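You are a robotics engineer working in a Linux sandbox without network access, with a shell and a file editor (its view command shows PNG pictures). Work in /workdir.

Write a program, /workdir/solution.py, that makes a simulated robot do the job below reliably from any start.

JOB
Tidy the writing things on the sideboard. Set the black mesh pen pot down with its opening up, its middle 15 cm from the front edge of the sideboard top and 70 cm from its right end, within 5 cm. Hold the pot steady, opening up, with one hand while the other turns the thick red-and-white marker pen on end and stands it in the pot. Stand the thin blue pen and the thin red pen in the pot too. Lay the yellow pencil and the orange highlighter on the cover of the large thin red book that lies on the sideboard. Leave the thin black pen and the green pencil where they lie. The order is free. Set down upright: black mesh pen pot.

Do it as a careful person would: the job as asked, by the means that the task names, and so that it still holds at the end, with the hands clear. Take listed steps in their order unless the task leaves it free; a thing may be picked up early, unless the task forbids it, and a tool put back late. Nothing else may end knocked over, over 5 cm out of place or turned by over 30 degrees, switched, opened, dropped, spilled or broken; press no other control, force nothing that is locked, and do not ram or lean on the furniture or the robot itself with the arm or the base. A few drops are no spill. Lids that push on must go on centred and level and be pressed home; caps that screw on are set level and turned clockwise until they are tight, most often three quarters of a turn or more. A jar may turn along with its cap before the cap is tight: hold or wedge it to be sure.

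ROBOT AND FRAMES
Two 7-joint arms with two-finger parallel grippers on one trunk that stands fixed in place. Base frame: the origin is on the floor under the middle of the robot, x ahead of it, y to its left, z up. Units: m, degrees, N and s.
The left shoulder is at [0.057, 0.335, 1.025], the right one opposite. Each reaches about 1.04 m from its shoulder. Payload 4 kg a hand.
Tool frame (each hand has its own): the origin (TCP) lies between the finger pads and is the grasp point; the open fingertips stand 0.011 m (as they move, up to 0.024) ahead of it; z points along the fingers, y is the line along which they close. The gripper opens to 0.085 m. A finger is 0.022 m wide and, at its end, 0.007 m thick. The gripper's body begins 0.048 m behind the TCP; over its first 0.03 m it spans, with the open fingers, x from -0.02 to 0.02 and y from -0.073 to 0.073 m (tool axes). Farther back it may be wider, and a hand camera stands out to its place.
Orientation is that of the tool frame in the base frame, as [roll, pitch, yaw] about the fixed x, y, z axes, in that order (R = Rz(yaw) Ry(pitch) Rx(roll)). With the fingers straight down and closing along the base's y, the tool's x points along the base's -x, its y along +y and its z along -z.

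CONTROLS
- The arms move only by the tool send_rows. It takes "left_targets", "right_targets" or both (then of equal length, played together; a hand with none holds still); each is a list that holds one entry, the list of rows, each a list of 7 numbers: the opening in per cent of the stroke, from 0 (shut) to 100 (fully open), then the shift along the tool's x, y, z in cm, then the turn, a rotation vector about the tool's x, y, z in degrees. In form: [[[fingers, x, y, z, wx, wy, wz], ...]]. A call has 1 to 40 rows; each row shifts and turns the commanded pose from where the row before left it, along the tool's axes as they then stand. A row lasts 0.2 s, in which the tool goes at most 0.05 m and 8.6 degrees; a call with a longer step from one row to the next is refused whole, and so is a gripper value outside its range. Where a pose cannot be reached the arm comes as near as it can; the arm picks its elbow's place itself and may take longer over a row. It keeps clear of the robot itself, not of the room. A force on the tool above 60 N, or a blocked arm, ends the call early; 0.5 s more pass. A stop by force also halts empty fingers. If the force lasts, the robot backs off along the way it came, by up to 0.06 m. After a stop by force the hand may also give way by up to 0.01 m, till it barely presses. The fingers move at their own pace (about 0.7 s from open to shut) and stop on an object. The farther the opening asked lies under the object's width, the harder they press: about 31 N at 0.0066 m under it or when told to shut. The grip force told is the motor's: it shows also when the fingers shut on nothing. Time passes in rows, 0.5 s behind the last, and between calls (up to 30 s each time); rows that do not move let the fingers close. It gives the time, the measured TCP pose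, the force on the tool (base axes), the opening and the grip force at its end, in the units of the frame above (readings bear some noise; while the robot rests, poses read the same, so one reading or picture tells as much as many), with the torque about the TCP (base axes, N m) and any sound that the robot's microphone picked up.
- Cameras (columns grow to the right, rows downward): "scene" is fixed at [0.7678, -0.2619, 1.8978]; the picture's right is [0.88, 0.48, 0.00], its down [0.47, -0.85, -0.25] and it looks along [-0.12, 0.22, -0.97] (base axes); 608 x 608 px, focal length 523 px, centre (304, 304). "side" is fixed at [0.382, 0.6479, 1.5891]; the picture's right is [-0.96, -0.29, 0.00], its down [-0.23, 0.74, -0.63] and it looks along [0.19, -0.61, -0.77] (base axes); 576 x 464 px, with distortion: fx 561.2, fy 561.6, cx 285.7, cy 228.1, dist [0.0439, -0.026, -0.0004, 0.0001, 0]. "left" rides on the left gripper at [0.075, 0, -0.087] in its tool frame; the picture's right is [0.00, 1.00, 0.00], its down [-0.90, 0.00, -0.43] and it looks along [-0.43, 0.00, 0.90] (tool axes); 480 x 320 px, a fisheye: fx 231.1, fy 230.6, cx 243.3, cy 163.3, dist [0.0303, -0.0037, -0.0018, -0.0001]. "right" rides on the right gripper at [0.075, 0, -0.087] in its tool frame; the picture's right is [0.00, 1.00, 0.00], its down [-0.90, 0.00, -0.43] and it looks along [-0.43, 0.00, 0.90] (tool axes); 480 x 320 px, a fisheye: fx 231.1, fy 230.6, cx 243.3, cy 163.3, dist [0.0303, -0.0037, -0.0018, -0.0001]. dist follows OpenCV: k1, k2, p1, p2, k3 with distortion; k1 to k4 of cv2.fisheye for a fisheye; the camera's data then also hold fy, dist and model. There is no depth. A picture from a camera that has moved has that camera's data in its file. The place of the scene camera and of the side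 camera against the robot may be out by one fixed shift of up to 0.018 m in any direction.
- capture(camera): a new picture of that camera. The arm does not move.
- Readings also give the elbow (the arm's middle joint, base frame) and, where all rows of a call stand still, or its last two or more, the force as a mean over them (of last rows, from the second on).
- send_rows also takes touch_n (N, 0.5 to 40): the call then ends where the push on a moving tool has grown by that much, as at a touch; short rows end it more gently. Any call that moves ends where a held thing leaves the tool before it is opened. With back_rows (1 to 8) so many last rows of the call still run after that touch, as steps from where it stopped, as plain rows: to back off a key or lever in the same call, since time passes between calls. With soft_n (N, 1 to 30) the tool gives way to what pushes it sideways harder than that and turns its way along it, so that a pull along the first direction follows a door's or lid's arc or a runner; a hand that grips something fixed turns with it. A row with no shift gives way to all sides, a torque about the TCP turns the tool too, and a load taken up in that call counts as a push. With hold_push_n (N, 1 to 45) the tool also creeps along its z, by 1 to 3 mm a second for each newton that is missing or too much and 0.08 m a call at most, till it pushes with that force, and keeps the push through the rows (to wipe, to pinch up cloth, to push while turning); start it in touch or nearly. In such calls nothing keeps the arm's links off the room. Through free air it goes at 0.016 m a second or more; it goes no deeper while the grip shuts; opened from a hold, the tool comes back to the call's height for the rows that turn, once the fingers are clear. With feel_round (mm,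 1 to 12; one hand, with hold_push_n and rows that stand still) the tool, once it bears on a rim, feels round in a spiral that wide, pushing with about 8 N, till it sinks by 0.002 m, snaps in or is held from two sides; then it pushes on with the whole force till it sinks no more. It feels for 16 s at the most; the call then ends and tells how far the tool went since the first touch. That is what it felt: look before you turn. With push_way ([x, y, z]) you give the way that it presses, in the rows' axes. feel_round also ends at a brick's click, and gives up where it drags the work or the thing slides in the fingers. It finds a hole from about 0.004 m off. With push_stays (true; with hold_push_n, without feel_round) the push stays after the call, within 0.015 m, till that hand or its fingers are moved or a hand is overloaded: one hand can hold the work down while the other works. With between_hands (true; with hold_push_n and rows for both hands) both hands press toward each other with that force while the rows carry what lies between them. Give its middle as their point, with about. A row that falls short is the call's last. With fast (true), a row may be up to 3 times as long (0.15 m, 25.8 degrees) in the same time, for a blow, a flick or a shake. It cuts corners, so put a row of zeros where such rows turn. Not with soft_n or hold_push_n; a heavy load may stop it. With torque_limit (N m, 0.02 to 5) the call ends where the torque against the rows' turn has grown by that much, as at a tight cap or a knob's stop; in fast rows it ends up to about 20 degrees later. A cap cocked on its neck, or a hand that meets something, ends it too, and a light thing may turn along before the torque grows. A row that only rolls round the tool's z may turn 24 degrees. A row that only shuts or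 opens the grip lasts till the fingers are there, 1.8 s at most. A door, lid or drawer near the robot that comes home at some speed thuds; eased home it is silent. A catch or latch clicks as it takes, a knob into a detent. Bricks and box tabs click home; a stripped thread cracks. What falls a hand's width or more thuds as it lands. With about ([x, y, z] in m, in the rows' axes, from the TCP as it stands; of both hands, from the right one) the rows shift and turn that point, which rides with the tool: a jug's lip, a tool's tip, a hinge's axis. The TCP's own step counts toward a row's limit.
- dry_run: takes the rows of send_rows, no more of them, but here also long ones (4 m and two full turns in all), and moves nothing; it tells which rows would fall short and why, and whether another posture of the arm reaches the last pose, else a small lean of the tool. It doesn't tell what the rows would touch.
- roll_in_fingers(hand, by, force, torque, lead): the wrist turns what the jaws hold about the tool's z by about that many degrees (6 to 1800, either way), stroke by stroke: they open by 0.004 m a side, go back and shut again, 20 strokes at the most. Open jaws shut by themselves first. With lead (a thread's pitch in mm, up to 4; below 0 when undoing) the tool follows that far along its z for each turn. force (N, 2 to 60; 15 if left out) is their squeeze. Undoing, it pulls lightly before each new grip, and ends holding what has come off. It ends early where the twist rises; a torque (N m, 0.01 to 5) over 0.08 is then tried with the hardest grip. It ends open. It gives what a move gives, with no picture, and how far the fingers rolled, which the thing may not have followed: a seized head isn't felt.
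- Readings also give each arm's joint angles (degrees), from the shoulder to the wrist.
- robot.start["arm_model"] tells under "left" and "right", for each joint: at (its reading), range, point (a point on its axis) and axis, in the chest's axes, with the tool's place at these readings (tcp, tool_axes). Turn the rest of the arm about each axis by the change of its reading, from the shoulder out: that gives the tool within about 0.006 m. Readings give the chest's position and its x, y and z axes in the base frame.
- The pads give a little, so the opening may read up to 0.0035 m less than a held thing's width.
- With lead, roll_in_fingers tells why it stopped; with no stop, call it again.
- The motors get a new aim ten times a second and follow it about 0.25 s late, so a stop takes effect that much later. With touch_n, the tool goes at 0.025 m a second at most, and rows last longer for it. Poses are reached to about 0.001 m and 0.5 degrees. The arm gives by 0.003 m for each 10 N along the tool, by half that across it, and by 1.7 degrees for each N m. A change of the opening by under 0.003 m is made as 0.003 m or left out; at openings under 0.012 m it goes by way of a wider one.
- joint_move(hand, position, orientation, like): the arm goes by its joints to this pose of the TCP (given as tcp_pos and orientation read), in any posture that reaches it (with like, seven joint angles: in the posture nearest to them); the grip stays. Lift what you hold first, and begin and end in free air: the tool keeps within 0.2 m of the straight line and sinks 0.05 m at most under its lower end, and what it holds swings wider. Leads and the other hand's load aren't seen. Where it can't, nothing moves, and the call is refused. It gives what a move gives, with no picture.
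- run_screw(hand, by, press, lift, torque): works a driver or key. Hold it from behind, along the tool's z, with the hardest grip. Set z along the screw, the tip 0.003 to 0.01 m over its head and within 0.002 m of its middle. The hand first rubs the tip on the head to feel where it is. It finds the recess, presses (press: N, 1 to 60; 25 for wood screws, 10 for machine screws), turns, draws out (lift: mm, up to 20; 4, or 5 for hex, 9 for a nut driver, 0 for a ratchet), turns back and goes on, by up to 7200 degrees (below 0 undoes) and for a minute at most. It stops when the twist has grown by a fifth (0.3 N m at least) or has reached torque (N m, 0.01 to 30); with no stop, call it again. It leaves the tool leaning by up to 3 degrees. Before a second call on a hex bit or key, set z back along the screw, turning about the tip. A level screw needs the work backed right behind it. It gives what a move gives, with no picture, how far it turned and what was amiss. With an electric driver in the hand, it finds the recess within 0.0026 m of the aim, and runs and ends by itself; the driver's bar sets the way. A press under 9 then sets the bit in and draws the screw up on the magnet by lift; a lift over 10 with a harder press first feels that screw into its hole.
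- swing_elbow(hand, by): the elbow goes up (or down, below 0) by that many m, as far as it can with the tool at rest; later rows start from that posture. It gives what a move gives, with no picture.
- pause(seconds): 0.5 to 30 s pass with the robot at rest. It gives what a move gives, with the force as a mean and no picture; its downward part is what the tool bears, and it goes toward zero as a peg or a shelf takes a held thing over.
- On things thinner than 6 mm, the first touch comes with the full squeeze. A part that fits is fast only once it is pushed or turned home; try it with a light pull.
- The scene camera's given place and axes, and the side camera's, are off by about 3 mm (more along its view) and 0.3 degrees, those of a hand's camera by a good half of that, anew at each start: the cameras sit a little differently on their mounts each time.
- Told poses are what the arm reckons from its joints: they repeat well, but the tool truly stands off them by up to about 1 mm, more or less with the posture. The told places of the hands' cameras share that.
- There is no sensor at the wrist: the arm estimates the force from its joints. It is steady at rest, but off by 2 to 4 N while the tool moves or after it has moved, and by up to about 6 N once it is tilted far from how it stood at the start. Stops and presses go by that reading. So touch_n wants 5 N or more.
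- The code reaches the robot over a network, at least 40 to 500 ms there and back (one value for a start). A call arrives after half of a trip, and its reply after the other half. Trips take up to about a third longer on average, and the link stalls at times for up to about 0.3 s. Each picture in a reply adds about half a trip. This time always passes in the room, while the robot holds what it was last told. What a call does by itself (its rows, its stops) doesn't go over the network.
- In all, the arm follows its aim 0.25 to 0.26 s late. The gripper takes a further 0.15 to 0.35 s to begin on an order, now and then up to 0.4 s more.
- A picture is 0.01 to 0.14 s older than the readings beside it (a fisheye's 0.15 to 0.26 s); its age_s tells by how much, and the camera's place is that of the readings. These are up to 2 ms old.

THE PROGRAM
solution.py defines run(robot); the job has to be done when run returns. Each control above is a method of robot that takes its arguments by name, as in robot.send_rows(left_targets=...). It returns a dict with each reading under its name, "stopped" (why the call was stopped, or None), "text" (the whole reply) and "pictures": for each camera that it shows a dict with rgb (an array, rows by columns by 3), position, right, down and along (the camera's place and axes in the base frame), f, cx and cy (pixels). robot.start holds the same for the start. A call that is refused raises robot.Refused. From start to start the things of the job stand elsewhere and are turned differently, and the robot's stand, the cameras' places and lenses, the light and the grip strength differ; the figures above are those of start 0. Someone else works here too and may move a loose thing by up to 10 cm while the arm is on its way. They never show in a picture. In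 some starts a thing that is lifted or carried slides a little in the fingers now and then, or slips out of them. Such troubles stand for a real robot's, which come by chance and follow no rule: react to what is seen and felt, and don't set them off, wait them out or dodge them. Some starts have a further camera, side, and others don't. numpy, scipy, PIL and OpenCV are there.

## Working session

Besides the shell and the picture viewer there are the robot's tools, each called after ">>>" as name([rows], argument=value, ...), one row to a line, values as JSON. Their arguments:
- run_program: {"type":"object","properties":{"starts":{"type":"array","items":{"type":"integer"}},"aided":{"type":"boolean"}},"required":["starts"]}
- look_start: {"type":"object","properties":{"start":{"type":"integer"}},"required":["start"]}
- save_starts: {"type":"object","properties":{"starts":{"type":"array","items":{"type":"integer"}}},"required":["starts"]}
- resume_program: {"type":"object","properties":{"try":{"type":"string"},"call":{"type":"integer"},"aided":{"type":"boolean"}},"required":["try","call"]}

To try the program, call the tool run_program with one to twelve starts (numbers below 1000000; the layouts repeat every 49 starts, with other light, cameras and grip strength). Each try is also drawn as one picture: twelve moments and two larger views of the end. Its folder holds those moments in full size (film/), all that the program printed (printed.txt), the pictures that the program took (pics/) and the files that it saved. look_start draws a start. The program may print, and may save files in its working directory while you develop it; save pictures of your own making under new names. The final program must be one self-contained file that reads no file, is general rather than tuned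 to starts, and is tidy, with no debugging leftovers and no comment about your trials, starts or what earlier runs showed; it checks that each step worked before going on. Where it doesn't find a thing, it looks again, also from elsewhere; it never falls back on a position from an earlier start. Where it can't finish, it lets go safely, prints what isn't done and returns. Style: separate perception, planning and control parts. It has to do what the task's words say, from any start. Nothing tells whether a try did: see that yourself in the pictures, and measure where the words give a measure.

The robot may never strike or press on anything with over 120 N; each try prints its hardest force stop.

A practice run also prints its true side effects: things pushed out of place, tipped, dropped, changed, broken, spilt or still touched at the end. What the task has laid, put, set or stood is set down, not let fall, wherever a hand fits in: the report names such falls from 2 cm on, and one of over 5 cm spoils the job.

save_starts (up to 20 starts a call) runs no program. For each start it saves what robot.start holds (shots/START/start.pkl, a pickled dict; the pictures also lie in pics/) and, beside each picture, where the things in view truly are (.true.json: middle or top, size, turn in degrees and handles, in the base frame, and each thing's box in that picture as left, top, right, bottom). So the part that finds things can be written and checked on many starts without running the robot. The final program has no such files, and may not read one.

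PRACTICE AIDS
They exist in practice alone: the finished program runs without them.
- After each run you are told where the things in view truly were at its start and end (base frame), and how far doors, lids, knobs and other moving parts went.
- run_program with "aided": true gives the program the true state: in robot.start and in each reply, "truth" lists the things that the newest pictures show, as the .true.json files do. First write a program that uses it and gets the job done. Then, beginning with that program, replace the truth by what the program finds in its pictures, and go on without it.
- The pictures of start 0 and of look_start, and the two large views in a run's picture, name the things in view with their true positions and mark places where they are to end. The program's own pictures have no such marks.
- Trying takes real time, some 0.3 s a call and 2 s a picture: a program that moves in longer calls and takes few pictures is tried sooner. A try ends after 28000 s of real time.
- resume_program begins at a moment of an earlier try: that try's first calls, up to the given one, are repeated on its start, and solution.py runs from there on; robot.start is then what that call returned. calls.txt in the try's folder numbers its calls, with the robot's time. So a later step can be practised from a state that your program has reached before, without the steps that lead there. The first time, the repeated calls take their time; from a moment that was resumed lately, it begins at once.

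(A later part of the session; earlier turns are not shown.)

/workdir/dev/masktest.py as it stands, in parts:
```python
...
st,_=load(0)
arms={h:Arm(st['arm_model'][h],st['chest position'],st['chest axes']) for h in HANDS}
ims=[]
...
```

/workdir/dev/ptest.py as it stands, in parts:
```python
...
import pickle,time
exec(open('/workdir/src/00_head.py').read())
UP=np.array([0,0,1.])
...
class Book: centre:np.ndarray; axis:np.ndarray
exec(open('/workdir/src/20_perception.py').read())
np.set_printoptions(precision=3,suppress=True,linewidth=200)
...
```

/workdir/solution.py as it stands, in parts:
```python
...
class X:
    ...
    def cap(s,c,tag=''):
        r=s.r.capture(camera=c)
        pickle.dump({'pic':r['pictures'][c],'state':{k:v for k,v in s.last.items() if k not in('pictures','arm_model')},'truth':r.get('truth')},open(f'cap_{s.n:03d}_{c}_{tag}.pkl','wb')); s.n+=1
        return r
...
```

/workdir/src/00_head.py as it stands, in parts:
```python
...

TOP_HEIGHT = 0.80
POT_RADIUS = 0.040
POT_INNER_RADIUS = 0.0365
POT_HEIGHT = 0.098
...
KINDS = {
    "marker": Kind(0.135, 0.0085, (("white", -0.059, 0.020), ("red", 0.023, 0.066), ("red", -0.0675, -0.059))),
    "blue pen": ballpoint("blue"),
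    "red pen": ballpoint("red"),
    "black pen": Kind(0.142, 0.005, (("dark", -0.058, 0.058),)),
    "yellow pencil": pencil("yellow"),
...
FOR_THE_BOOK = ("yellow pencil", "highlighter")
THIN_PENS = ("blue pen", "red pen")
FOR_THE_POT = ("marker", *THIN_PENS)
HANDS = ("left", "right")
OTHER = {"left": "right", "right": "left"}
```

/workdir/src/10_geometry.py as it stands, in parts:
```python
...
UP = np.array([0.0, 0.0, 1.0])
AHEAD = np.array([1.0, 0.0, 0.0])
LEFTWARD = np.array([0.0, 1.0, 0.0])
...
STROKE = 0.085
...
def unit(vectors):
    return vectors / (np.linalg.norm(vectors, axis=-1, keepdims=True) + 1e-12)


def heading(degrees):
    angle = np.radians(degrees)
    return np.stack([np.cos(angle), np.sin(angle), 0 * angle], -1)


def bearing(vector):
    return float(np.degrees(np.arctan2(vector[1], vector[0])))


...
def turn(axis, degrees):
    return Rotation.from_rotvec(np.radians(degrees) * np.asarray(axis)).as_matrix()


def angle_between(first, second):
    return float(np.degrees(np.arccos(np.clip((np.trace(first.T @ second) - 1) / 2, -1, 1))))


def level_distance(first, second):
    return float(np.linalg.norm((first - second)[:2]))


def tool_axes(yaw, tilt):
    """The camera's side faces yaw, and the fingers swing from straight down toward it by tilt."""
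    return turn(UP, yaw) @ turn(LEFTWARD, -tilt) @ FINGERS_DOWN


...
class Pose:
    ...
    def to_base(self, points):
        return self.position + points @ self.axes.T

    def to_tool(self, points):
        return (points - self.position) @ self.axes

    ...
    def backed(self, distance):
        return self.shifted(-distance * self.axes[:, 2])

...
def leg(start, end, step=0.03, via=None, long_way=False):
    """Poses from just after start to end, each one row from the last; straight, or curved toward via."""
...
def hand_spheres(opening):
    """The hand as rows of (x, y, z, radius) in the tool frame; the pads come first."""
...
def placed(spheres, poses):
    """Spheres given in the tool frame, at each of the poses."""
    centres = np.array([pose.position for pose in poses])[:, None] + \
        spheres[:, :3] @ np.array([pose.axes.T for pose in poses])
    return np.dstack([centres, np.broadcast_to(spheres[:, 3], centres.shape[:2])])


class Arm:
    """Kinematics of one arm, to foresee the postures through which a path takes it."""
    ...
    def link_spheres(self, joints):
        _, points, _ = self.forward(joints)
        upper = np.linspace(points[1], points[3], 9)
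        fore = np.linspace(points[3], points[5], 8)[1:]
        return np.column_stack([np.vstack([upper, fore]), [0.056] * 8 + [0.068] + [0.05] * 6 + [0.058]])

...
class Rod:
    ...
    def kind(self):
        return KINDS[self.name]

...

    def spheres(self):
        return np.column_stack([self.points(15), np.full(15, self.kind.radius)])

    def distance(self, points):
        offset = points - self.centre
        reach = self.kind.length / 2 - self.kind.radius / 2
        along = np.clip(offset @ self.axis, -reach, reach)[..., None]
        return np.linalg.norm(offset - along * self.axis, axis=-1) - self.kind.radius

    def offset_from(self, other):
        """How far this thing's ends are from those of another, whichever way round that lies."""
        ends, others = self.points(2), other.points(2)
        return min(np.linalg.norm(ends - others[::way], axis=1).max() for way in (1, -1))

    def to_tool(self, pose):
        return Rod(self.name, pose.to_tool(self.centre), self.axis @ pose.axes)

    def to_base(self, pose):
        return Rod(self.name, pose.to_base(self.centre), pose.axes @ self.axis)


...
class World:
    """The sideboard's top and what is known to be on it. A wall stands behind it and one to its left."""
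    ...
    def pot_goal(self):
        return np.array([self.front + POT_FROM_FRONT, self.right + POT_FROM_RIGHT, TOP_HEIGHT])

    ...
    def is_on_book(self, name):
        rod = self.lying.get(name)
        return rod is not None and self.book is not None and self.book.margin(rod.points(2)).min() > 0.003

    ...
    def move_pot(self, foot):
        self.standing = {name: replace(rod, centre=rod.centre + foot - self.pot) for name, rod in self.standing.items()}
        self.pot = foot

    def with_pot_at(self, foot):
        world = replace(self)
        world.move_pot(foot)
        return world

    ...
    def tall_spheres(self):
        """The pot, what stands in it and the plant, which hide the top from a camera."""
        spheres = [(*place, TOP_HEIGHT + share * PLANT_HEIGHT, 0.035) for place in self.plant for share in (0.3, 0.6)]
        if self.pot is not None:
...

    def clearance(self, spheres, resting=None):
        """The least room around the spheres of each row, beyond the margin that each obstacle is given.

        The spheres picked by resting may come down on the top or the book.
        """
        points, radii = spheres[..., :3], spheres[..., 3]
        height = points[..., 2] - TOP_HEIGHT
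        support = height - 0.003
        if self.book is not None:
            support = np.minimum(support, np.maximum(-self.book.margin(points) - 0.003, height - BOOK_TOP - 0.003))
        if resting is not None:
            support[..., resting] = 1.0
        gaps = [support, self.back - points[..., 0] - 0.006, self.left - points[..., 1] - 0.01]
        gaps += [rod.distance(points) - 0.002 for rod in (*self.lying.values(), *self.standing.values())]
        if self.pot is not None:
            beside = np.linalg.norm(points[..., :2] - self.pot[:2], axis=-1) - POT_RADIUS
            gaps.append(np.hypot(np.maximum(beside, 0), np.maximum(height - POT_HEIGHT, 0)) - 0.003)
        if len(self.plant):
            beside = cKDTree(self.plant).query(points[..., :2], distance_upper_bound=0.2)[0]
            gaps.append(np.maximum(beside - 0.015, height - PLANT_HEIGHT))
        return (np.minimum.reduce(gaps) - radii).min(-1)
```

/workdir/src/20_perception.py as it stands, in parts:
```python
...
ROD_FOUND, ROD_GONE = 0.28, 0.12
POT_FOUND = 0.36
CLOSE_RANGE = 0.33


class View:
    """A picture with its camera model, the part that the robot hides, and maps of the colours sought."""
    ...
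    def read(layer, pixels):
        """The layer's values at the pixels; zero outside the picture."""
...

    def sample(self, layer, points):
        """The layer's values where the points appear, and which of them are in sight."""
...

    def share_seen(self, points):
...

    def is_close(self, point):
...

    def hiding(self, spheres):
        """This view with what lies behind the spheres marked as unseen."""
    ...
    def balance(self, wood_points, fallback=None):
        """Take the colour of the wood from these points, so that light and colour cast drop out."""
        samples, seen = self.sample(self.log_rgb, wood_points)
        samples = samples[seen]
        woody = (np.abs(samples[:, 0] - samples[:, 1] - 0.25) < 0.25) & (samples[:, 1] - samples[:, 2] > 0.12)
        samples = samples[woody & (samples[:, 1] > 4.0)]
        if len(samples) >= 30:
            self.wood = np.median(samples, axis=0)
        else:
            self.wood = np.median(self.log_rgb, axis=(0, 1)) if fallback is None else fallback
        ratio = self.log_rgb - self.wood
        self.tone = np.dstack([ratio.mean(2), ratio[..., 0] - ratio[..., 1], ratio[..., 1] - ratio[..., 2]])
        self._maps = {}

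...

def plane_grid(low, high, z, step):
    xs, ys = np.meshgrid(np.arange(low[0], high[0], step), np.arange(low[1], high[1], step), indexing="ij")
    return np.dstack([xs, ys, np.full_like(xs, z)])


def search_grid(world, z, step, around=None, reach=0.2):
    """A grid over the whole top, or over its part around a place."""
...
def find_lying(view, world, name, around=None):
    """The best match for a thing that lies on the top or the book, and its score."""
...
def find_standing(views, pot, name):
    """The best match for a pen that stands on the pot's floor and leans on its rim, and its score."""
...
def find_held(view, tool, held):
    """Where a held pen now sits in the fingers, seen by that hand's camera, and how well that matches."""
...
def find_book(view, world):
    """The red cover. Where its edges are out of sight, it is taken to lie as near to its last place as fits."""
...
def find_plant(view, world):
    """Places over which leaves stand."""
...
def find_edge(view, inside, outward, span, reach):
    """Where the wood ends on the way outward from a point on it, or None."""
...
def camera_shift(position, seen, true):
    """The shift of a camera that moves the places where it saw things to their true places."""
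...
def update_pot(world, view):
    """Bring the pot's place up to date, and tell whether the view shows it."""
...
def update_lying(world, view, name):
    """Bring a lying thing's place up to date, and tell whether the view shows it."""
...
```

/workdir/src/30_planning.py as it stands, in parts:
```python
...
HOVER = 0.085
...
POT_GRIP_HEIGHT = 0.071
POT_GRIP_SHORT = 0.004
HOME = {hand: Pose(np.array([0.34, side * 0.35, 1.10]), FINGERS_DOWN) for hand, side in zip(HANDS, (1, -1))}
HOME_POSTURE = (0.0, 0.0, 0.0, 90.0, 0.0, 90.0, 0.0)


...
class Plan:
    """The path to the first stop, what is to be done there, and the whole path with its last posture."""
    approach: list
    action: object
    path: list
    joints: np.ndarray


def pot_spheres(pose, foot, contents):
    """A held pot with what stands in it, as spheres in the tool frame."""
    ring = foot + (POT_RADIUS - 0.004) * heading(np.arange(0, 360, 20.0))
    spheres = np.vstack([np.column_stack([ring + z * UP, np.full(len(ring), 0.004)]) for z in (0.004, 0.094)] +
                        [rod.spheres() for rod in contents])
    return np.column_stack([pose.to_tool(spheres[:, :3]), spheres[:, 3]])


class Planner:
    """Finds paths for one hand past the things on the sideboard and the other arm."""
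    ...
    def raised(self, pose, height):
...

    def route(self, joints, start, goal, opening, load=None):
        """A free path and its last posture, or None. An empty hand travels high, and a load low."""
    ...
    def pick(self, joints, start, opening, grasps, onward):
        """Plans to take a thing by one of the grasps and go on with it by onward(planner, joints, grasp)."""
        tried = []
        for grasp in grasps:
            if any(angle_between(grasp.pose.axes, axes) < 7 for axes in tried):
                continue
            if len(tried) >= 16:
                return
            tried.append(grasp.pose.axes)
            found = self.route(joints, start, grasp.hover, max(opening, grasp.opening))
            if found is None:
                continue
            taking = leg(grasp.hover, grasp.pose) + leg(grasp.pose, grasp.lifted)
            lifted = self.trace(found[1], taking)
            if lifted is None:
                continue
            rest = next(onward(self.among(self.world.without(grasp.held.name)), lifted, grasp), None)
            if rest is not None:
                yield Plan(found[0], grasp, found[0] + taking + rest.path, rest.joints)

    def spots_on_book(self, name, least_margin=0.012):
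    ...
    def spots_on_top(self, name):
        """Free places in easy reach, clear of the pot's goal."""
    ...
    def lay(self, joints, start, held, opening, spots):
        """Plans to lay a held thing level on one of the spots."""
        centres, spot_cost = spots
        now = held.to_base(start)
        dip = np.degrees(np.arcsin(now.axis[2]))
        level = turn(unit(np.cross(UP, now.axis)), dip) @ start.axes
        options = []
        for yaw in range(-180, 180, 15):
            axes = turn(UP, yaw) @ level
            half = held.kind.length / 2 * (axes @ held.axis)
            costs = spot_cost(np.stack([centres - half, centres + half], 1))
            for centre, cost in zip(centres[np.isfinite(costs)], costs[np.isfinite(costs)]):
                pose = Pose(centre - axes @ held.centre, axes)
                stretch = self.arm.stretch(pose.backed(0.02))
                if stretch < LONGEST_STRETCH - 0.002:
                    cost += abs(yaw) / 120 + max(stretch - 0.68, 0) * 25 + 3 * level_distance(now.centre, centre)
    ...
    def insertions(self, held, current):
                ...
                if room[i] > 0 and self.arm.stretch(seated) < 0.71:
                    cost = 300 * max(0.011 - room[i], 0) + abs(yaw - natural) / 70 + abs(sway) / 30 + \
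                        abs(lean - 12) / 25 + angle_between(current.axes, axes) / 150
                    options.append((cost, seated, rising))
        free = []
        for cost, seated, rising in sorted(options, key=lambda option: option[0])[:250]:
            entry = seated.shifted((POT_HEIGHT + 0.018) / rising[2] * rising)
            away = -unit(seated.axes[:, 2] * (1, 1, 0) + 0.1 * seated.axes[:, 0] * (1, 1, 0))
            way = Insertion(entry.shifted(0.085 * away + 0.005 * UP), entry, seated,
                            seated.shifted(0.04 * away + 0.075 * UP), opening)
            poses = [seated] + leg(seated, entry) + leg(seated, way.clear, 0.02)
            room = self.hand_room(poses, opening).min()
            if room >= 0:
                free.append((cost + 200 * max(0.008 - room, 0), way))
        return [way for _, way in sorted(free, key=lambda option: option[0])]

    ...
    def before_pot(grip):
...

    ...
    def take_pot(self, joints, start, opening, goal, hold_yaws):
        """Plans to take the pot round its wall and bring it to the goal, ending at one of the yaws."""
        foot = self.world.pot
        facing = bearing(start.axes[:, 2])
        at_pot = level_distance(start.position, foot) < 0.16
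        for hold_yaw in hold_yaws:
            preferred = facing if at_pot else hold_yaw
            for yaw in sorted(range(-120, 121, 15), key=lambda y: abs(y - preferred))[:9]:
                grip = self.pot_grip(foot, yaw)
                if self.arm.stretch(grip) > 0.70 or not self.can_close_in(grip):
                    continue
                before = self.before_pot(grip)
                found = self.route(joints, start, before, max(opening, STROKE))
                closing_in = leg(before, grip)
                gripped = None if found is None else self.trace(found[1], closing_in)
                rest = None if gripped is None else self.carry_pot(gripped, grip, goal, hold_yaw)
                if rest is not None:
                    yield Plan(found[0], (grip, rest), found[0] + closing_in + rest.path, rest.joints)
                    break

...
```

```bash
cd /workdir; cat > src/40_control.py <<'E'
# ======================================================================================
# Control
# ======================================================================================

MOST_ROWS = 40
MOST_STEPS = 30
MOST_LOOKS = 5
GUARD_FORCE = 9
TOUCH_FORCE = 5
TRAVEL_OPENING = 0.04
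POT_GRIP_OPENING = 2 * POT_RADIUS - 0.0088
POT_TOLERANCE = 0.025
EASY_GRASP = 4.2


class Setback(Exception):
    """A step did not go as planned."""


def rows_along(start, path, opening):
    fingers = float(np.clip(100 * opening / STROKE, 0, 100))
    rows = []
    for before, after in zip([start, *path], path):
        spin = np.degrees(Rotation.from_matrix(before.axes.T @ after.axes).as_rotvec())
        rows.append([fingers, *map(float, 100 * before.to_tool(after.position)), *map(float, spin)])
    return rows


class Body:
    """The two arms: their readings, and checked moves along paths."""

    def __init__(self, robot):
        self.robot, self.readings = robot, robot.start
        self.arms = {hand: Arm(robot.start["arm_model"][hand], robot.start["chest position"], robot.start["chest axes"])
                     for hand in HANDS}
        self.asked = {hand: STROKE for hand in HANDS}

    def pose(self, hand):
        axes = Rotation.from_euler("xyz", self.readings[f"{hand}_orientation"], degrees=True).as_matrix()
        return Pose(np.array(self.readings[f"{hand}_tcp_pos"]), axes)

    def joints(self, hand):
        return np.array(self.readings[f"{hand}_joint angles"])

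    def width(self, hand):
        return self.readings[f"{hand}_width"]

    def spheres(self, hand):
        return np.vstack([self.arms[hand].link_spheres(self.joints(hand)),
                          placed(hand_spheres(self.width(hand)), [self.pose(hand)])[0]])

    def is_gripping(self, hand, radius):
        """Whether the fingers press on something as wide as a thing of this radius."""
        return -0.0055 < self.width(hand) - 2 * radius < 0.007 and self.width(hand) > self.asked[hand] + 0.002

    def is_at(self, hand, pose, distance=0.005, angle=3):
        now = self.pose(hand)
        return np.linalg.norm(now.position - pose.position) < distance and angle_between(now.axes, pose.axes) < angle

    def can_follow(self, hand, path):
        stride = -(-len(path) // MOST_ROWS)
        rows = rows_along(self.pose(hand), path[::-stride][::-1], self.asked[hand])
        try:
            return "fall short" not in self.robot.dry_run(**{f"{hand}_targets": [rows]})["text"]
        except self.robot.Refused:
            return False

    def send(self, hand, path, force=None):
        """Send the hand along a short path, and tell why it stopped, if it did."""
        options = {} if force is None else {"touch_n": force}
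        rows = rows_along(self.pose(hand), path, self.asked[hand])
        try:
            self.readings = self.robot.send_rows(**{f"{hand}_targets": [rows]}, **options)
        except self.robot.Refused as refusal:
            raise Setback(f"a move of the {hand} hand was refused: {refusal}") from refusal
        return self.readings["stopped"]

    def move(self, hand, path, opening=None, guard=None):
        """Follow a path to its end; with a guard, slowly and giving up at that push."""
        if opening is not None:
            self.asked[hand] = opening
        for first in range(0, len(path), MOST_ROWS):
            part = path[first:first + MOST_ROWS]
            stopped = self.send(hand, part, guard)
            if stopped or not self.is_at(hand, part[-1]):
                raise Setback(stopped or f"the {hand} hand fell short")

    def go(self, hand, pose, step=0.02, guard=None):
        self.move(hand, leg(self.pose(hand), pose, step), guard=guard)

    def feel(self, hand, pose, direction, beyond):
        """Creep to a pose and on in that direction until a touch; gives how far short of the pose that was."""
        self.send(hand, leg(self.pose(hand), pose.shifted(beyond * direction), 0.003)[:MOST_ROWS], TOUCH_FORCE)
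        return float((pose.position - self.pose(hand).position) @ direction)

    def grip(self, hand, opening):
        self.asked[hand] = opening
        self.send(hand, [self.pose(hand)])

    def settle(self, hand):
        """Bring the arm, from free air, into its resting posture."""
        orientation = Rotation.from_matrix(HOME[hand].axes).as_euler("xyz", degrees=True)
        try:
            self.readings = self.robot.joint_move(hand=hand, position=HOME[hand].position.tolist(),
                                                  orientation=orientation.tolist(), like=list(HOME_POSTURE))
        except self.robot.Refused:
            self.go(hand, HOME[hand], 0.03)


class Eyes:
    """Takes pictures and keeps the model of the sideboard up to date."""

    def __init__(self, robot, body):
        self.robot, self.body = robot, body
        self.world = World(*WITHIN_REACH)
        self.scene_shift = np.zeros(3)
        self.scene = None
        self.wood = {}

    def view(self, camera, held=None):
        picture = self.robot.capture(camera=camera)["pictures"][camera]
        view = View(picture, self.scene_shift if camera == "scene" else np.zeros(3))
        view = view.hiding(np.vstack([self.body.spheres(hand) for hand in HANDS]))
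        if held is not None:
            view = view.hiding(held.to_base(self.body.pose(camera)).spheres(45))
        view.balance(self.world.bare_wood(), self.wood.get(camera))
        self.wood[camera] = view.wood
        return view

    def update(self, view, names):
        """Update the book, the pot and the things named; gives the names of those that the view shows."""
        world = self.world
        world.book = find_book(view, world)
        shown = {"pot"} if update_pot(world, view) else set()
        past_tall_things = view.hiding(world.tall_spheres())
        for name in names:
            if update_lying(world, past_tall_things, name):
                world.standing.pop(name, None)
                shown.add(name)
        return shown

    def look_over(self):
        self.scene = self.view("scene")
        self.update(self.scene, KINDS)

    def look_closely(self, hand, held=None):
        """Update what is near a hand; gives the view and the names of the things that it shows."""
        view = self.view(hand, held)
        return view, self.update(view, [name for name, rod in self.world.lying.items() if view.is_close(rod.centre)])

    def look_into_pot(self, views, names):
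        for name in names:
            rod, quality = find_standing(views, self.world.pot, name)
            if quality >= STANDING_FOUND:
                self.world.standing[name] = rod

    def measure_top(self, views):
        """Find the top's front edge and its ends, and what is on it, from the hands' views."""
        world = self.world
        fronts = [find_edge(view, np.array([view.position[0], view.position[1] / 2, TOP_HEIGHT]), -AHEAD, 0.3, 0.3)
                  for view in views.values()]
        if any(front is None for front in fronts):
            return False
        world.front = float(np.mean(fronts, axis=0)[0])
        world.right, world.left = views["right"].position[1] - 0.55, views["left"].position[1] + 0.55
        world.back = world.front + 0.45
        world.plant = find_plant(views["left"], world)
        for hand, names in (("right", KINDS), ("left", KINDS)):
            self.update(views[hand], names)
        ends = [find_edge(views[hand].hiding(world.covering_spheres()),
                          np.array([world.front + 0.14, views[hand].position[1], TOP_HEIGHT]), outward, 0.12, 0.55)
                for hand, outward in (("right", -LEFTWARD), ("left", LEFTWARD))]
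        if any(end is None for end in ends):
            return False
        world.right, world.left = ends[0][1], ends[1][1]
        return True

    def align_scene_camera(self):
        """Shift the scene camera until it agrees with the hands' cameras, and find the top's back edge with it."""
        world = self.world
        view = self.view("scene")
        pairs = []
        for name, rod in world.lying.items():
            seen, quality = find_lying(view, world, name, rod.centre)
            if quality >= ROD_FOUND and seen.offset_from(rod) < 0.04:
                pairs.append((seen.centre, rod.centre))
        if len(pairs) >= 2:
            self.scene_shift = camera_shift(view.position, *zip(*pairs))
            view.position = view.position + self.scene_shift
        middle = np.array([world.front + 0.2, (world.right + world.left) / 2, TOP_HEIGHT])
        back = find_edge(view, middle, AHEAD, 0.35, 0.4)
        if back is not None:
            world.back = back[0]
        return back is not None


class Skills:
    """What the hands can do with the things. Each skill looks before it acts and checks its outcome."""

    def __init__(self, robot):
        self.body = Body(robot)
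        self.eyes = Eyes(robot, self.body)
        self.world = self.eyes.world
        self.held = {}
        self.pot_hand = None
        self.resting = {}

    def planner(self, hand):
        return Planner(self.body.arms[hand], self.world, self.body.spheres(OTHER[hand]))

    def state(self, hand):
        return self.body.joints(hand), self.body.pose(hand)

    def choose(self, hand, plans):
        """The first of the plans that the robot confirms, or None."""
        return next((plan for plan in itertools.islice(plans, 5) if self.body.can_follow(hand, plan.path)), None)

    def close_in(self, hand, plans, look, plan=None, reach=0.025):
        """Go to a plan's first stop, look and plan anew, until the stop stays where it is."""
        looked = False
        for _ in range(MOST_LOOKS):
            plan = plan or self.choose(hand, plans())
            if plan is None:
                raise Setback(f"the {hand} hand has no way to go on")
            there = looked and self.body.is_at(hand, plan.approach[-1], reach, 20)
            self.body.move(hand, plan.approach, plan.opening)
            if there:
                return plan
            look()
            plan, looked = None, True
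        raise Setback(f"the {hand} hand's aim does not settle")

    def travel(self, hand, goal):
        opening = self.body.width(hand)
        found = self.planner(hand).route(*self.state(hand), goal, opening)
        if found is not None:
            self.body.move(hand, found[0])
        return found is not None

    def go_home(self, hand):
        body = self.body
        if hand in self.resting and not body.is_at(hand, HOME[hand]) and not self.travel(hand, HOME[hand]):
            body.go(hand, self.planner(hand).raised(body.pose(hand), HOME[hand].position[2]), guard=GUARD_FORCE)
        if hand not in self.resting or np.abs(body.joints(hand) - self.resting[hand]).max() > 20:
            body.settle(hand)
            self.resting[hand] = body.joints(hand)
        if body.asked[hand] != TRAVEL_OPENING:
            body.grip(hand, TRAVEL_OPENING)

    def survey(self):
        for hand in HANDS:
            self.go_home(hand)
        for ahead in (0.55, 0.60, 0.51):
            views = {}
            for hand in HANDS:
                self.body.go(hand, Pose(np.array([ahead, HOME[hand].position[1], 1.12]), tool_axes(0, 20)), 0.03)
                views[hand] = self.eyes.view(hand)
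                self.body.go(hand, HOME[hand], 0.03)
            if self.eyes.measure_top(views) and self.eyes.align_scene_camera():
                return
        raise Setback("the edges of the sideboard are not found")

    def inspect(self, places):
        """Look at these places along the top from close by."""
        world = self.world
        for y in places:
            hand = "left" if y > 0 else "right"
            lookout = Pose(np.array([world.front + 0.12, y, 1.0]), tool_axes(0, 25))
            if self.travel(hand, lookout):
                view = self.eyes.view(hand)
                self.eyes.update(view, KINDS)
                if world.pot is not None and view.is_close(world.pot + POT_HEIGHT * UP):
                    self.eyes.look_into_pot([view, self.eyes.scene], [n for n in FOR_THE_POT if n not in world.lying])
            self.go_home(hand)

    def pick_plans(self, hand, name, by_the_end, onward, limit=np.inf, planner=None):
        planner = planner or self.planner(hand)
        if name not in planner.world.lying:
            return iter(())
        grasps = planner.grasps(planner.world.lying[name], by_the_end, self.body.pose(hand))
        return planner.pick(*self.state(hand), self.body.width(hand), [g for g in grasps if g.cost <= limit], onward)

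    def pick(self, hand, name, plans, plan=None):
        body, world = self.body, self.world

        def look():
            if name not in self.eyes.look_closely(hand)[1]:
                world.lying.pop(name, None)
                raise Setback(f"the {name} is not where it was")

        for _ in range(MOST_LOOKS):
            grasp, plan = self.close_in(hand, plans, look, plan).action, None
            aim = world.lying[name]
            try:
                body.go(hand, grasp.pose.backed(0.035), guard=GUARD_FORCE)
                self.eyes.look_closely(hand)
                if name in world.lying and aim.distance(world.lying[name].points(3)).max() < 0.006 - aim.kind.radius:
                    return self.grasp(hand, grasp)
            except Setback:
                if hand not in self.held:
                    body.grip(hand, grasp.opening)
                    body.go(hand, grasp.hover)
                raise
            body.go(hand, grasp.hover)
        raise Setback(f"the {name} does not keep still")

    def grasp(self, hand, grasp):
        body, name = self.body, grasp.held.name
        body.go(hand, grasp.pose.backed(0.012), guard=GUARD_FORCE)
        short = body.feel(hand, grasp.pose, grasp.pose.axes[:, 2], 0.007)
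        if short > 0.006:
            raise Setback(f"the fingers met something over the {name}")
        body.go(hand, body.pose(hand).shifted(0.0005 * UP) if short > -0.005 else grasp.pose)
        body.grip(hand, 0.0)
        if not body.is_gripping(hand, grasp.held.kind.radius):
            raise Setback(f"the fingers missed the {name}")
        self.held[hand] = grasp.held
        del self.world.lying[name]
        body.go(hand, grasp.lifted, 0.01)

    def look_with_load(self, hand):
        """Look around, and at how the held thing sits in the fingers."""
        held = self.held[hand]
        if not self.body.is_gripping(hand, held.kind.radius):
            raise Setback(f"the {held.name} has left the fingers")
        view, shown = self.eyes.look_closely(hand, held)
        seen, quality = find_held(view, self.body.pose(hand), held)
        if quality >= HELD_FOUND:
            self.held[hand] = seen
        return view, shown

    def lay(self, hand, spots):
        """Lay the held thing on one of the spots, which are worked out by spots(planner)."""
        body, name = self.body, self.held[hand].name
        opening = 2 * KINDS[name].radius + 0.014

        def plans():
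            planner = self.planner(hand)
            return planner.lay(*self.state(hand), self.held[hand], opening, spots(planner))

        pose = self.close_in(hand, plans, partial(self.look_with_load, hand)).action
        if body.feel(hand, pose, -UP, 0.012) > 0.014:
            body.go(hand, pose.shifted(0.025 * UP))
            raise Setback(f"something is in the way of the {name}")
        self.let_go(hand, opening)

    def let_go(self, hand, opening):
        self.body.grip(hand, opening)
        rod = self.held.pop(hand).to_base(self.body.pose(hand))
        self.world.lying[rod.name] = rod
        self.body.go(hand, self.body.pose(hand).backed(HOVER), 0.012)
        if rod.name not in self.eyes.look_closely(hand)[1]:
            self.world.lying.pop(rod.name, None)

    def stand(self, hand):
        """Turn the held pen on end and stand it in the pot."""
        body, world, name = self.body, self.world, self.held[hand].name

        def plans(look_first):
            return self.planner(hand).stand(*self.state(hand), self.held[hand], look_first)

        def look_at_pot():
            view, shown = self.look_with_load(hand)
            if "pot" not in shown:
                self.eyes.scene = self.eyes.view("scene")
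                if not update_pot(world, self.eyes.scene):
                    raise Setback("the pot is not where it was")
            self.eyes.look_into_pot([view, self.eyes.scene], list(world.standing))

        for _ in range(3):
            self.close_in(hand, partial(plans, True), look_at_pot, reach=0.06)
            way = self.close_in(hand, partial(plans, False), partial(self.look_with_load, hand)).action
            if self.insert(hand, way):
                break
        else:
            raise Setback(f"the {name} does not go into the pot")
        body.grip(hand, way.opening)
        world.standing[name] = self.held.pop(hand).to_base(body.pose(hand))
        body.move(hand, leg(body.pose(hand), way.clear, 0.012) + leg(way.clear, way.view))
        view, _ = self.eyes.look_closely(hand)
        del world.standing[name]
        self.eyes.look_into_pot([view], [name, *world.standing])
        if name not in world.standing:
            raise Setback(f"the {name} is not seen in the pot")

    def insert(self, hand, way):
        """Lower the held pen to the pot's floor; if it is not there in the end, draw it out again."""
        body, held = self.body, self.held[hand]
        down = unit(way.seated.position - way.entry.position)
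        blocked = body.send(hand, leg(body.pose(hand), way.seated.shifted(-0.018 * down), 0.01), GUARD_FORCE)
        seated = not blocked and body.feel(hand, way.seated, down, 0.02) < 0.016
        if seated:
            self.look_with_load(hand)
            tip = min(self.held[hand].to_base(body.pose(hand)).points(2), key=lambda end: end[2])
            seated = level_distance(tip, self.world.pot) < POT_RADIUS
        if self.pot_hand is not None and not body.is_gripping(self.pot_hand, POT_RADIUS):
            body.go(hand, way.entry, 0.012)
            raise Setback("the pot has left the fingers")
        if not seated:
            body.go(hand, way.entry, 0.012)
            if not body.is_gripping(hand, held.kind.radius):
                raise Setback(f"the {held.name} has left the fingers")
        return seated

    def pot_plans(self, hand, place, yaws):
        return self.planner(hand).take_pot(*self.state(hand), self.body.width(hand), place, yaws)

    def hold_pot(self, hand, plan):
        """Take the pot, set it down where the plan ends, and keep hold of it there."""
        body, world = self.body, self.world
        end = plan.action[1].action
        place, yaw = pot_under(end), bearing(end.axes[:, 2])

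        def look():
            view, shown = self.eyes.look_closely(hand)
            if "pot" not in shown:
                raise Setback("the pot is not where it was")
            self.eyes.look_into_pot([view, self.eyes.scene], list(world.standing))

        grip, carrying = self.close_in(hand, partial(self.pot_plans, hand, place, (yaw,)), look, plan).action
        self.pot_hand = hand
        body.go(hand, grip, 0.01, GUARD_FORCE)
        body.grip(hand, POT_GRIP_OPENING)
        if not body.is_gripping(hand, POT_RADIUS):
            raise Setback("the fingers missed the pot")
        if not body.is_at(hand, end, 0.012):
            try:
                body.move(hand, carrying.approach)
            finally:
                self.lower_pot(hand)
        if "pot" not in self.eyes.look_closely(hand)[1] or not body.is_gripping(hand, POT_RADIUS):
            raise Setback("the pot does not stand upright in the fingers")

    def lower_pot(self, hand):
        pose = self.body.pose(hand)
        height = pose.position[2] - TOP_HEIGHT - POT_GRIP_HEIGHT
        if self.body.is_gripping(hand, POT_RADIUS):
            self.body.feel(hand, pose.shifted(-height * UP), -UP, 0.01)
        self.world.move_pot(pot_under(pose))

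    def release_pot(self):
        hand, self.pot_hand = self.pot_hand, None
        self.body.grip(hand, STROKE)
        self.body.go(hand, Planner.before_pot(self.body.pose(hand)), 0.01)
        self.eyes.look_closely(hand)

    def put_down(self, hand):
        """Free a hand of its pen, laying that on the top if it is still in the fingers."""
        held = self.held[hand]
        if self.body.is_gripping(hand, held.kind.radius):
            try:
                return self.lay(hand, lambda planner: planner.spots_on_top(held.name))
            except Setback:
                if hand not in self.held:
                    return
        if self.body.is_gripping(hand, held.kind.radius):
            pose = self.body.pose(hand)
            self.body.send(hand, leg(pose, pose.shifted((TOP_HEIGHT - pose.position[2]) * UP), 0.01), GUARD_FORCE)
            return self.let_go(hand, 2 * held.kind.radius + 0.014)
        del self.held[hand]

    def rest(self):
        """Let go of everything safely and bring both hands home."""
        for hand in list(self.held):
            self.put_down(hand)
        if self.pot_hand is not None:
            self.go_home(OTHER[self.pot_hand])
            self.release_pot()
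        for hand in HANDS:
            self.go_home(hand)


class Job:
    """Chooses the next step from how things stand, until nothing is left to do."""

    def __init__(self, robot):
        self.skills = Skills(robot)
        self.world = self.skills.world
        self.pot_was_held = False
        self.shifted = []

    def missing(self):
        world = self.world
        names = [name for name in FOR_THE_BOOK + FOR_THE_POT if name not in world.lying and name not in world.standing]
        return names + [name for name, thing in (("pot", world.pot), ("book", world.book)) if thing is None]

    def is_pot_placed(self):
        return self.world.pot is not None and level_distance(self.world.pot, self.world.pot_goal) < POT_TOLERANCE

    def left_to_do(self):
        undone = [f"lay the {name} on the book" for name in FOR_THE_BOOK if not self.world.is_on_book(name)]
        undone += [f"stand the {name} in the pot" for name in FOR_THE_POT if name not in self.world.standing]
        return undone + ["set the pot in its place"] * (not self.is_pot_placed())

    def steps(self):
        """The steps that are open, most wanted first. Each tells whether it found a way and was carried out."""
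        world = self.world
        ways = {name: self.lay_on_book for name in FOR_THE_BOOK if world.book is not None and not world.is_on_book(name)}
        if world.pot is not None:
            ways.update({name: self.stand_pen for name in THIN_PENS}, marker=self.stand_marker)
        for group in ((*FOR_THE_BOOK, "marker"), THIN_PENS):
            names = [name for name in group if name in ways and name in world.lying]
            for limit in (EASY_GRASP, np.inf):
                yield from (partial(ways[name], name, limit) for name in names)
                yield from (partial(self.shift_aside, name, limit) for name in names if name not in self.shifted)
            if world.pot is not None and not self.is_pot_placed():
                yield self.place_pot
        yield from (partial(self.shift_aside, name, np.inf) for name in ways if self.shifted.count(name) < 2)

    def hands_for(self, name):
        """Both hands, the nearer one first."""
        return HANDS if self.world.lying[name].centre[1] > 0 else HANDS[::-1]

    def fetch(self, hands, name, by_the_end, onward, limit):
        """Pick a thing up with the first of the hands that can bring it where it has to go."""
        for hand in hands:
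            plans = partial(self.skills.pick_plans, hand, name, by_the_end, onward)
            plan = self.skills.choose(hand, plans(limit))
            if plan is not None:
                self.skills.pick(hand, name, partial(plans, limit + 1.5), plan)
                return hand
        return None

    def carry_over(self, hands, name, spots, limit):
        def onward(planner, joints, grasp):
            return planner.lay(joints, grasp.lifted, grasp.held, grasp.opening, spots(planner))

        hand = self.fetch(hands, name, False, onward, limit)
        if hand is not None:
            self.skills.lay(hand, spots)
        return hand is not None

    def lay_on_book(self, name, limit):
        margin = 0.026 if limit == EASY_GRASP else 0.012
        return self.carry_over(HANDS[::-1], name, lambda planner: planner.spots_on_book(name, margin), limit)

    def shift_aside(self, name, limit):
        if name not in self.world.lying:
            return False
        shifted = self.carry_over(self.hands_for(name), name, lambda planner: planner.spots_on_top(name), limit)
        self.shifted += [name] * shifted
        return shifted

    @staticmethod
    def into_pot(planner, joints, grasp):
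        return planner.stand(joints, grasp.lifted, grasp.held, True)

    def stand_pen(self, name, limit):
        hand = self.fetch(self.hands_for(name), name, True, self.into_pot, limit)
        if hand is not None:
            self.skills.stand(hand)
        return hand is not None

    def stand_marker(self, name, limit):
        """One hand holds the pot, in its final place if that is free, and the other brings the marker."""
        skills, world = self.skills, self.world
        for place, holder in itertools.product((world.pot_goal, world.pot), HANDS):
            hand = OTHER[holder]
            for plan in skills.pot_plans(holder, place, POT_YAWS[holder]):
                holding = skills.body.arms[holder].spheres(plan.joints, 2 * POT_RADIUS)
                planner = Planner(skills.body.arms[hand], world.with_pot_at(place), holding)
                if next(skills.pick_plans(hand, name, True, self.into_pot, limit, planner), None) is None or \
                        not skills.body.can_follow(holder, plan.path):
                    continue
                skills.hold_pot(holder, plan)
                if self.fetch([hand], name, True, self.into_pot, np.inf) is None:
                    raise Setback(f"the {name} is out of the free hand's reach")
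                skills.stand(hand)
                return True
        return False

    def place_pot(self):
        for offset, hand in itertools.product(POT_OFFSETS, HANDS):
            yaws = POT_YAWS[hand] + POT_YAWS[OTHER[hand]]
            plan = self.skills.choose(hand, self.skills.pot_plans(hand, self.world.pot_goal + offset, yaws))
            if plan is not None:
                self.skills.hold_pot(hand, plan)
                return True
        return False

    def search(self):
        """Look for missing things from places along the whole top."""
        for y in np.linspace(self.world.right + 0.22, self.world.left - 0.42, 4):
            if self.missing():
                self.skills.inspect([y])

    def take_step(self):
        """Do one step, and tell whether there may be more to do."""
        skills, world = self.skills, self.world
        skills.rest()
        skills.eyes.look_over()
        self.search()
        if any(step() for step in self.steps()):
            return True
        before = self.left_to_do()
        skills.inspect([thing[1] for thing in (world.pot, world.book and world.book.centre) if thing is not None])
        return self.left_to_do() != before

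    def work(self):
        self.skills.survey()
        for _ in range(MOST_STEPS):
            try:
                if not self.take_step():
                    return
            except Setback as setback:
                print(f"Setback: {setback}")
        self.skills.rest()


def run(robot):
    job = Job(robot)
    try:
        job.work()
    except Setback as setback:
        print(f"Giving up: {setback}")
    undone = job.left_to_do()
    print("Not done: " + "; ".join(undone) if undone else "The writing things are tidied.")
E
python - <<'E'
p='/workdir/src/10_geometry.py'; s=open(p).read()
s=s.replace('''    def spheres(self):
        return np.column_stack([self.points(15), np.full(15, self.kind.radius)])
''','''    def spheres(self, count=15):
        return np.column_stack([self.points(count), np.full(count, self.kind.radius)])
''')
s=s.replace('''    def clearance(self, spheres''','''    def covering_spheres(self):
        """The tall things and the books."""
        if self.book is None:
            return self.tall_spheres()
        across = np.cross(UP, self.book.axis)
        centres = [self.book.centre + a * self.book.axis + b * across
                   for a in np.linspace(-0.12, 0.12, 7) for b in np.linspace(-0.09, 0.09, 5)]
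        return np.vstack([self.tall_spheres(), np.column_stack([centres, np.full(len(centres), 0.04)])])

    def bare_wood(self):
        """Points on the top beside the book."""
        points = plane_grid((self.front + 0.01, self.right), (self.back - 0.02, self.left), TOP_HEIGHT, 0.012).reshape(-1, 3)
        return points if self.book is None else points[self.book.margin(points) < -0.03]

    def clearance(self, spheres''')
s=s.replace('''def tool_axes(yaw, tilt):''','''def plane_grid(low, high, z, step):
    xs, ys = np.meshgrid(np.arange(low[0], high[0], step), np.arange(low[1], high[1], step), indexing="ij")
    return np.dstack([xs, ys, np.full_like(xs, z)])


def tool_axes(yaw, tilt):''')
open(p,'w').write(s)
p='/workdir/src/20_perception.py'; s=open(p).read()
s=s.replace('''def plane_grid(low, high, z, step):
    xs, ys = np.meshgrid(np.arange(low[0], high[0], step), np.arange(low[1], high[1], step), indexing="ij")
    return np.dstack([xs, ys, np.full_like(xs, z)])


''','')
s=s.replace('''POT_FOUND = 0.36
''','''POT_FOUND = 0.36
STANDING_FOUND = 0.15
HELD_FOUND = 0.45
''')
s=s.replace('''        samples, seen = self.sample(self.log_rgb, wood_points)
        samples = samples[seen]
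''','''        nearest_first = wood_points[np.argsort(np.linalg.norm(wood_points - self.position, axis=1))]
        samples, seen = self.sample(self.log_rgb, nearest_first)
        samples = samples[seen][:500 if self.fisheye else None]
''')
open(p,'w').write(s)
p='/workdir/src/00_head.py'; s=open(p).read()
s=s.replace('''TOP_HEIGHT = 0.80
''','''TOP_HEIGHT = 0.80
WITHIN_REACH = (0.55, 0.85, -0.35, 0.35)
''')
open(p,'w').write(s)
p='/workdir/src/30_planning.py'; s=open(p).read()
s=s.replace('''POT_GRIP_SHORT = 0.004
''','''POT_GRIP_SHORT = 0.004
POT_YAWS = {"left": (-60, -75, -45, -90), "right": (60, 75, 45, 90)}
POT_OFFSETS = np.array([(0, 0, 0), (0.018, 0, 0), (0, 0.018, 0), (0, -0.018, 0), (-0.018, 0, 0)])
''')
s=s.replace('''    """The path to the first stop, what is to be done there, and the whole path with its last posture."""
    approach: list
    action: object
    path: list
    joints: np.ndarray
''','''    """The path to the first stop, what is to be done there, and the whole path with its last posture.

    An empty hand also has the opening with which it comes to the stop.
    """
    approach: list
    action: object
    path: list
    joints: np.ndarray
    opening: float = None


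def pot_under(grip):
    """The middle of the foot of a pot that is gripped at this pose."""
    return np.append(grip.position[:2] + POT_GRIP_SHORT * heading(bearing(grip.axes[:, 2]))[:2], TOP_HEIGHT)
''')
s=s.replace('found[0] + taking + rest.path, rest.joints)','found[0] + taking + rest.path, rest.joints, grasp.opening)')
s=s.replace('found[0] + closing_in + rest.path, rest.joints)','found[0] + closing_in + rest.path, rest.joints, STROKE)')
s=s.replace('''        now = held.to_base(start)
        dip = np.degrees(np.arcsin(now.axis[2]))
        level = turn(unit(np.cross(UP, now.axis)), dip) @ start.axes
''','''        now = held.to_base(start)
        below = -UP if abs(now.axis[2]) < 0.7 else start.axes[:, 2]
        below = unit(below - (below @ now.axis) * now.axis)
        level = turn(unit(np.cross(below, -UP)), np.degrees(np.arccos(np.clip(-below[2], -1, 1)))) @ start.axes
''')
s=s.replace("entry.shifted(0.085 * away + 0.005 * UP)","entry.shifted(0.1 * away + 0.005 * UP)")
s=s.replace("for yaw in sorted(range(-120, 121, 15), key=lambda y: abs(y - preferred))[:9]:","for yaw in sorted(range(-120, 121, 15), key=lambda y: abs(y - preferred))[:9]:")
open(p,'w').write(s)
E
cat > dev/recorder.py <<'E'


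# ---------------------------------------------------------------- dev only
import pickle as _pk, time as _tm, traceback as _tb
np.set_printoptions(precision=3, suppress=True, linewidth=200)
_LOG = open('log.txt', 'w')
_S = {'n': 0, 'truth': None, 'job': None, 'calls': 0}
def _log(*a):
    j = _S['job']
    print(f"[{_S['calls']:3d} {j.skills.body.readings['time'] if j else 0:6.1f}]", *a, file=_LOG, flush=True)
def _true(name):
    t = _S['truth'] or []
    n = {'marker': 'marker pen', 'pot': 'pen pot', 'book': 'paperback'}.get(name, name.split()[-1])
    return [x for x in t if x['name'] == n and 'centre' in x]
def _err(name, c):
    ts = _true(name)
    if not ts: return ''
    t = min(ts, key=lambda x: np.linalg.norm(np.array(x['centre']) - c))
    return f"err{np.round(1000 * (c - t['centre'])).astype(int)} Tyaw{t['yaw']:.0f} Ttilt{t['tilt']}"
class _Rec:
    def __init__(s, r): s.r = r; s.start = r.start; s.Refused = r.Refused
    def __getattr__(s, k):
        f = getattr(s.r, k)
        def g(**kw):
            try: out = f(**kw)
            except s.Refused as e:
                _log('REFUSED', k, e); raise
            _S['calls'] += 1
            j = _S['job']
            if k == 'capture':
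                c = kw['camera']; _S['truth'] = out.get('truth')
                st = {a: b for a, b in j.skills.body.readings.items() if a not in ('pictures', 'arm_model')}
                w = j.world; rod = lambda r: (r.centre, r.axis)
                wd = dict(front=w.front, back=w.back, right=w.right, left=w.left, pot=w.pot, plant=w.plant,
                          book=w.book and rod(w.book), lying={n: rod(r) for n, r in w.lying.items()},
                          standing={n: rod(r) for n, r in w.standing.items()})
                _pk.dump(dict(pic=out['pictures'][c], cam=c, state=st, truth=out.get('truth'), world=wd, shift=j.skills.eyes.scene_shift,
                              held={h: (r.name, *rod(r)) for h, r in j.skills.held.items()}, stack=[x.name for x in _tb.extract_stack()]),
                         open(f"cap_{_S['calls']:03d}_{c}.pkl", 'wb'))
                _log('capture', c)
            elif k == 'dry_run':
                if 'fall short' in out['text']: _log('DRY', out['text'][:200])
            else:
                h = kw.get('hand') or ('left' if 'left_targets' in kw else 'right')
                n = len(kw[h + '_targets'][0]) if k == 'send_rows' else k
                _log(h[0], n, kw.get('touch_n', ''), np.array(out[h + '_tcp_pos']), 'w', out[h + '_width'], 'F', out[h + '_wrist_force'],
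                     'q', np.round(out[h + '_joint angles']).astype(int), (out['stopped'] or '')[:110], *[l for l in out['text'].split('\n') if 'sound' in l.lower() or 'hear' in l.lower()])
            return out
        return g
def _wrap(cls, name, show=None):
    f = getattr(cls, name)
    def g(self, *a, **k):
        _log('>', name, *[x for x in a if isinstance(x, (str, float))], show(*a) if show else '')
        t = _tm.process_time()
        try: return f(self, *a, **k)
        except Setback as e:
            _log('< SETBACK', name, e); raise
    setattr(cls, name, g)
for _n in ('survey', 'inspect', 'pick', 'lay', 'stand', 'hold_pot', 'release_pot', 'put_down', 'insert'): _wrap(Skills, _n)
_wrap(Skills, 'grasp', lambda h, g: f"cost {g.cost:.1f} open {g.opening:.3f} held {g.held.centre} {g.held.axis} roll {np.degrees(np.arcsin(g.pose.axes[2,1])):.0f}")
for _n in ('lay_on_book', 'shift_aside', 'stand_pen', 'stand_marker', 'place_pot'): _wrap(Job, _n)
def _wrapf(name, show):
    f = globals()[name]
    def g(*a, **k):
        out = f(*a, **k); s = show(out, *a)
        if s: _log('   ', name, s)
        return out
    globals()[name] = g
def _rod(r): return 'none' if r is None else f"{r.name} {r.centre} b{bearing(r.axis):.0f} d{np.degrees(np.arcsin(r.axis[2])):.0f} {_err(r.name, r.centre)}"
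_wrapf('find_lying', lambda o, v, w, n, *a: f"{n} q{o[1]:.2f} " + (f"seen{v.share_seen(o[0].points(15)):.1f} " + _rod(o[0]) if o[1] > 0.2 else ''))
_wrapf('find_standing', lambda o, *a: f"q{o[1]:.2f} " + _rod(o[0]))
_wrapf('find_held', lambda o, v, t, h: f"q{o[1]:.2f} moved {1000 * o[0].offset_from(h):.0f} " + _rod(o[0].to_base(t)) + ' prior ' + _err(h.name, h.to_base(t).centre))
_wrapf('find_pot', lambda o, *a: f"q{o[1]:.2f} {o[0]} " + ('' if o[0] is None else _err('pot', o[0] + 0.049 * UP)))
_wrapf('find_book', lambda o, v, w: None if o is w.book else f"{o.centre} b{bearing(o.axis):.0f} {_err('book', o.centre)}")
_wrapf('find_edge', lambda o, *a: f"{a[2]} {o}")
_wrapf('camera_shift', lambda o, *a: f"{o}")
_wrap_feel = Body.feel
def _feel(self, *a):
    out = _wrap_feel(self, *a); _log(f'    feel short {1000 * out:.1f}'); return out
Body.feel = _feel
_J = Job.__init__
def _init(self, robot): _J(self, robot); _S['job'] = self
Job.__init__ = _init
_run = run
def run(robot):
    t = _tm.process_time()
    try: _run(_Rec(robot))
    except Exception:
        _log(_tb.format_exc()); print(_tb.format_exc()[-900:])
    w = _S['job'].world
    print(f"cpu {_tm.process_time() - t:.0f} calls {_S['calls']} goal {w.pot_goal[:2]} depth {w.back - w.front:.3f} len {w.left - w.right:.3f}")
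E
cat > dev/build.sh <<'E'
#!/bin/bash
# build.sh [dev]: concatenate src into solution.py
cd /workdir
python - "$1" <<'P'
import sys,glob
s='\n\n\n'.join(open(f).read().strip('\n') for f in sorted(glob.glob('src/[0-9]*.py')))+'\n'
if sys.argv[1]=='dev': s+=open('dev/recorder.py').read()
open('solution.py','w').write(s)
P
python -m py_compile solution.py; python -m pyflakes solution.py 2>/dev/null; wc -l solution.py
E
chmod +x dev/build.sh; dev/build.sh dev
```

```text
1884 solution.py
```

>>> run_program(starts=[0], aided=true)

```text
start 0: the program ran to its end; ended at 3095 s after 1258 calls; force stops 0; side effects: none; picture: runs/007_start0/film.png
truly, at the start (base frame, m): pen pot middle [0.72, 0.192, 0.849], turned -90.0 degrees; sideboard top top [0.688, 0.07, 0.8], turned -90.0 degrees; marker pen middle [0.595, -0.038, 0.809], turned -142.0 degrees; pen middle [0.57, 0.362, 0.805], turned 0.0 degrees; pen middle [0.583, 0.27, 0.805], turned -93.0 degrees; pencil middle [0.496, -0.138, 0.804], turned -79.0 degrees; paperback middle [0.68, -0.35, 0.817], turned -63.0 degrees; highlighter middle [0.807, 0.0, 0.808], turned -88.0 degrees
truly, at the end (base frame, m): pen pot middle [0.63, 0.069, 0.849], turned -178.0 degrees; sideboard top top [0.688, 0.07, 0.8], turned -90.0 degrees; marker pen middle [0.635, 0.066, 0.865], turned 155.0 degrees; pen middle [0.57, 0.362, 0.805], turned 0.0 degrees; pen middle [0.583, 0.27, 0.805], turned -93.0 degrees; pencil middle [0.657, -0.346, 0.826], turned -79.0 degrees; paperback middle [0.688, -0.347, 0.817], turned -61.0 degrees; highlighter middle [0.716, -0.338, 0.83], turned -88.0 degrees; paperback middle [0.68, -0.35, 0.806], turned -163.0 degrees
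truly, parts that move: top sideboard drawer slides from 0 (shut) to 308 (open) mm: 0 at the start, 0 to 0 on the way, 0 at the end; middle sideboard drawer slides from 0 (shut) to 308 (open) mm: 0 at the start, 0 to 0 on the way, 0 at the end; right sideboard door turns from 0 (shut) to 108 (open) degrees: 0 at the start, 0 to 0 on the way, 0 at the end
Setback: the highlighter does not keep still
Setback: the right hand has no way to go on
Setback: the right hand has no way to go on
Setback: the fingers missed the marker
Setback: the fingers missed the marker
Setback: the marker does not keep still
Setback: the fingers missed the marker
Setback: the fingers missed the marker
Setback: the left hand has no way to go on
Setback: the right hand's aim does not settle
Setback: the right hand's aim does not settle
Setback: the fingers missed the marker
Setback: the left hand has no way to go on
Setback: the fingers missed the marker
Setback: the fingers missed the marker
Setback: the fingers missed the marker
Setback: the fingers missed the marker
Setback: the fingers missed the marker
Setback: the fingers missed the marker
Setback: the fingers missed the marker
Setback: the fingers missed the marker
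Setback: the fingers missed the marker
Setback: the right hand's aim does not settle
Setback: the marker does not keep still
Setback: the right hand's aim does not settle
Not done: stand the marker in the pot; stand the blue pen in the pot; stand the red pen in the pot
cpu 566 calls 1257 goal [0.627 0.068] depth 0.420 len 0.998
```

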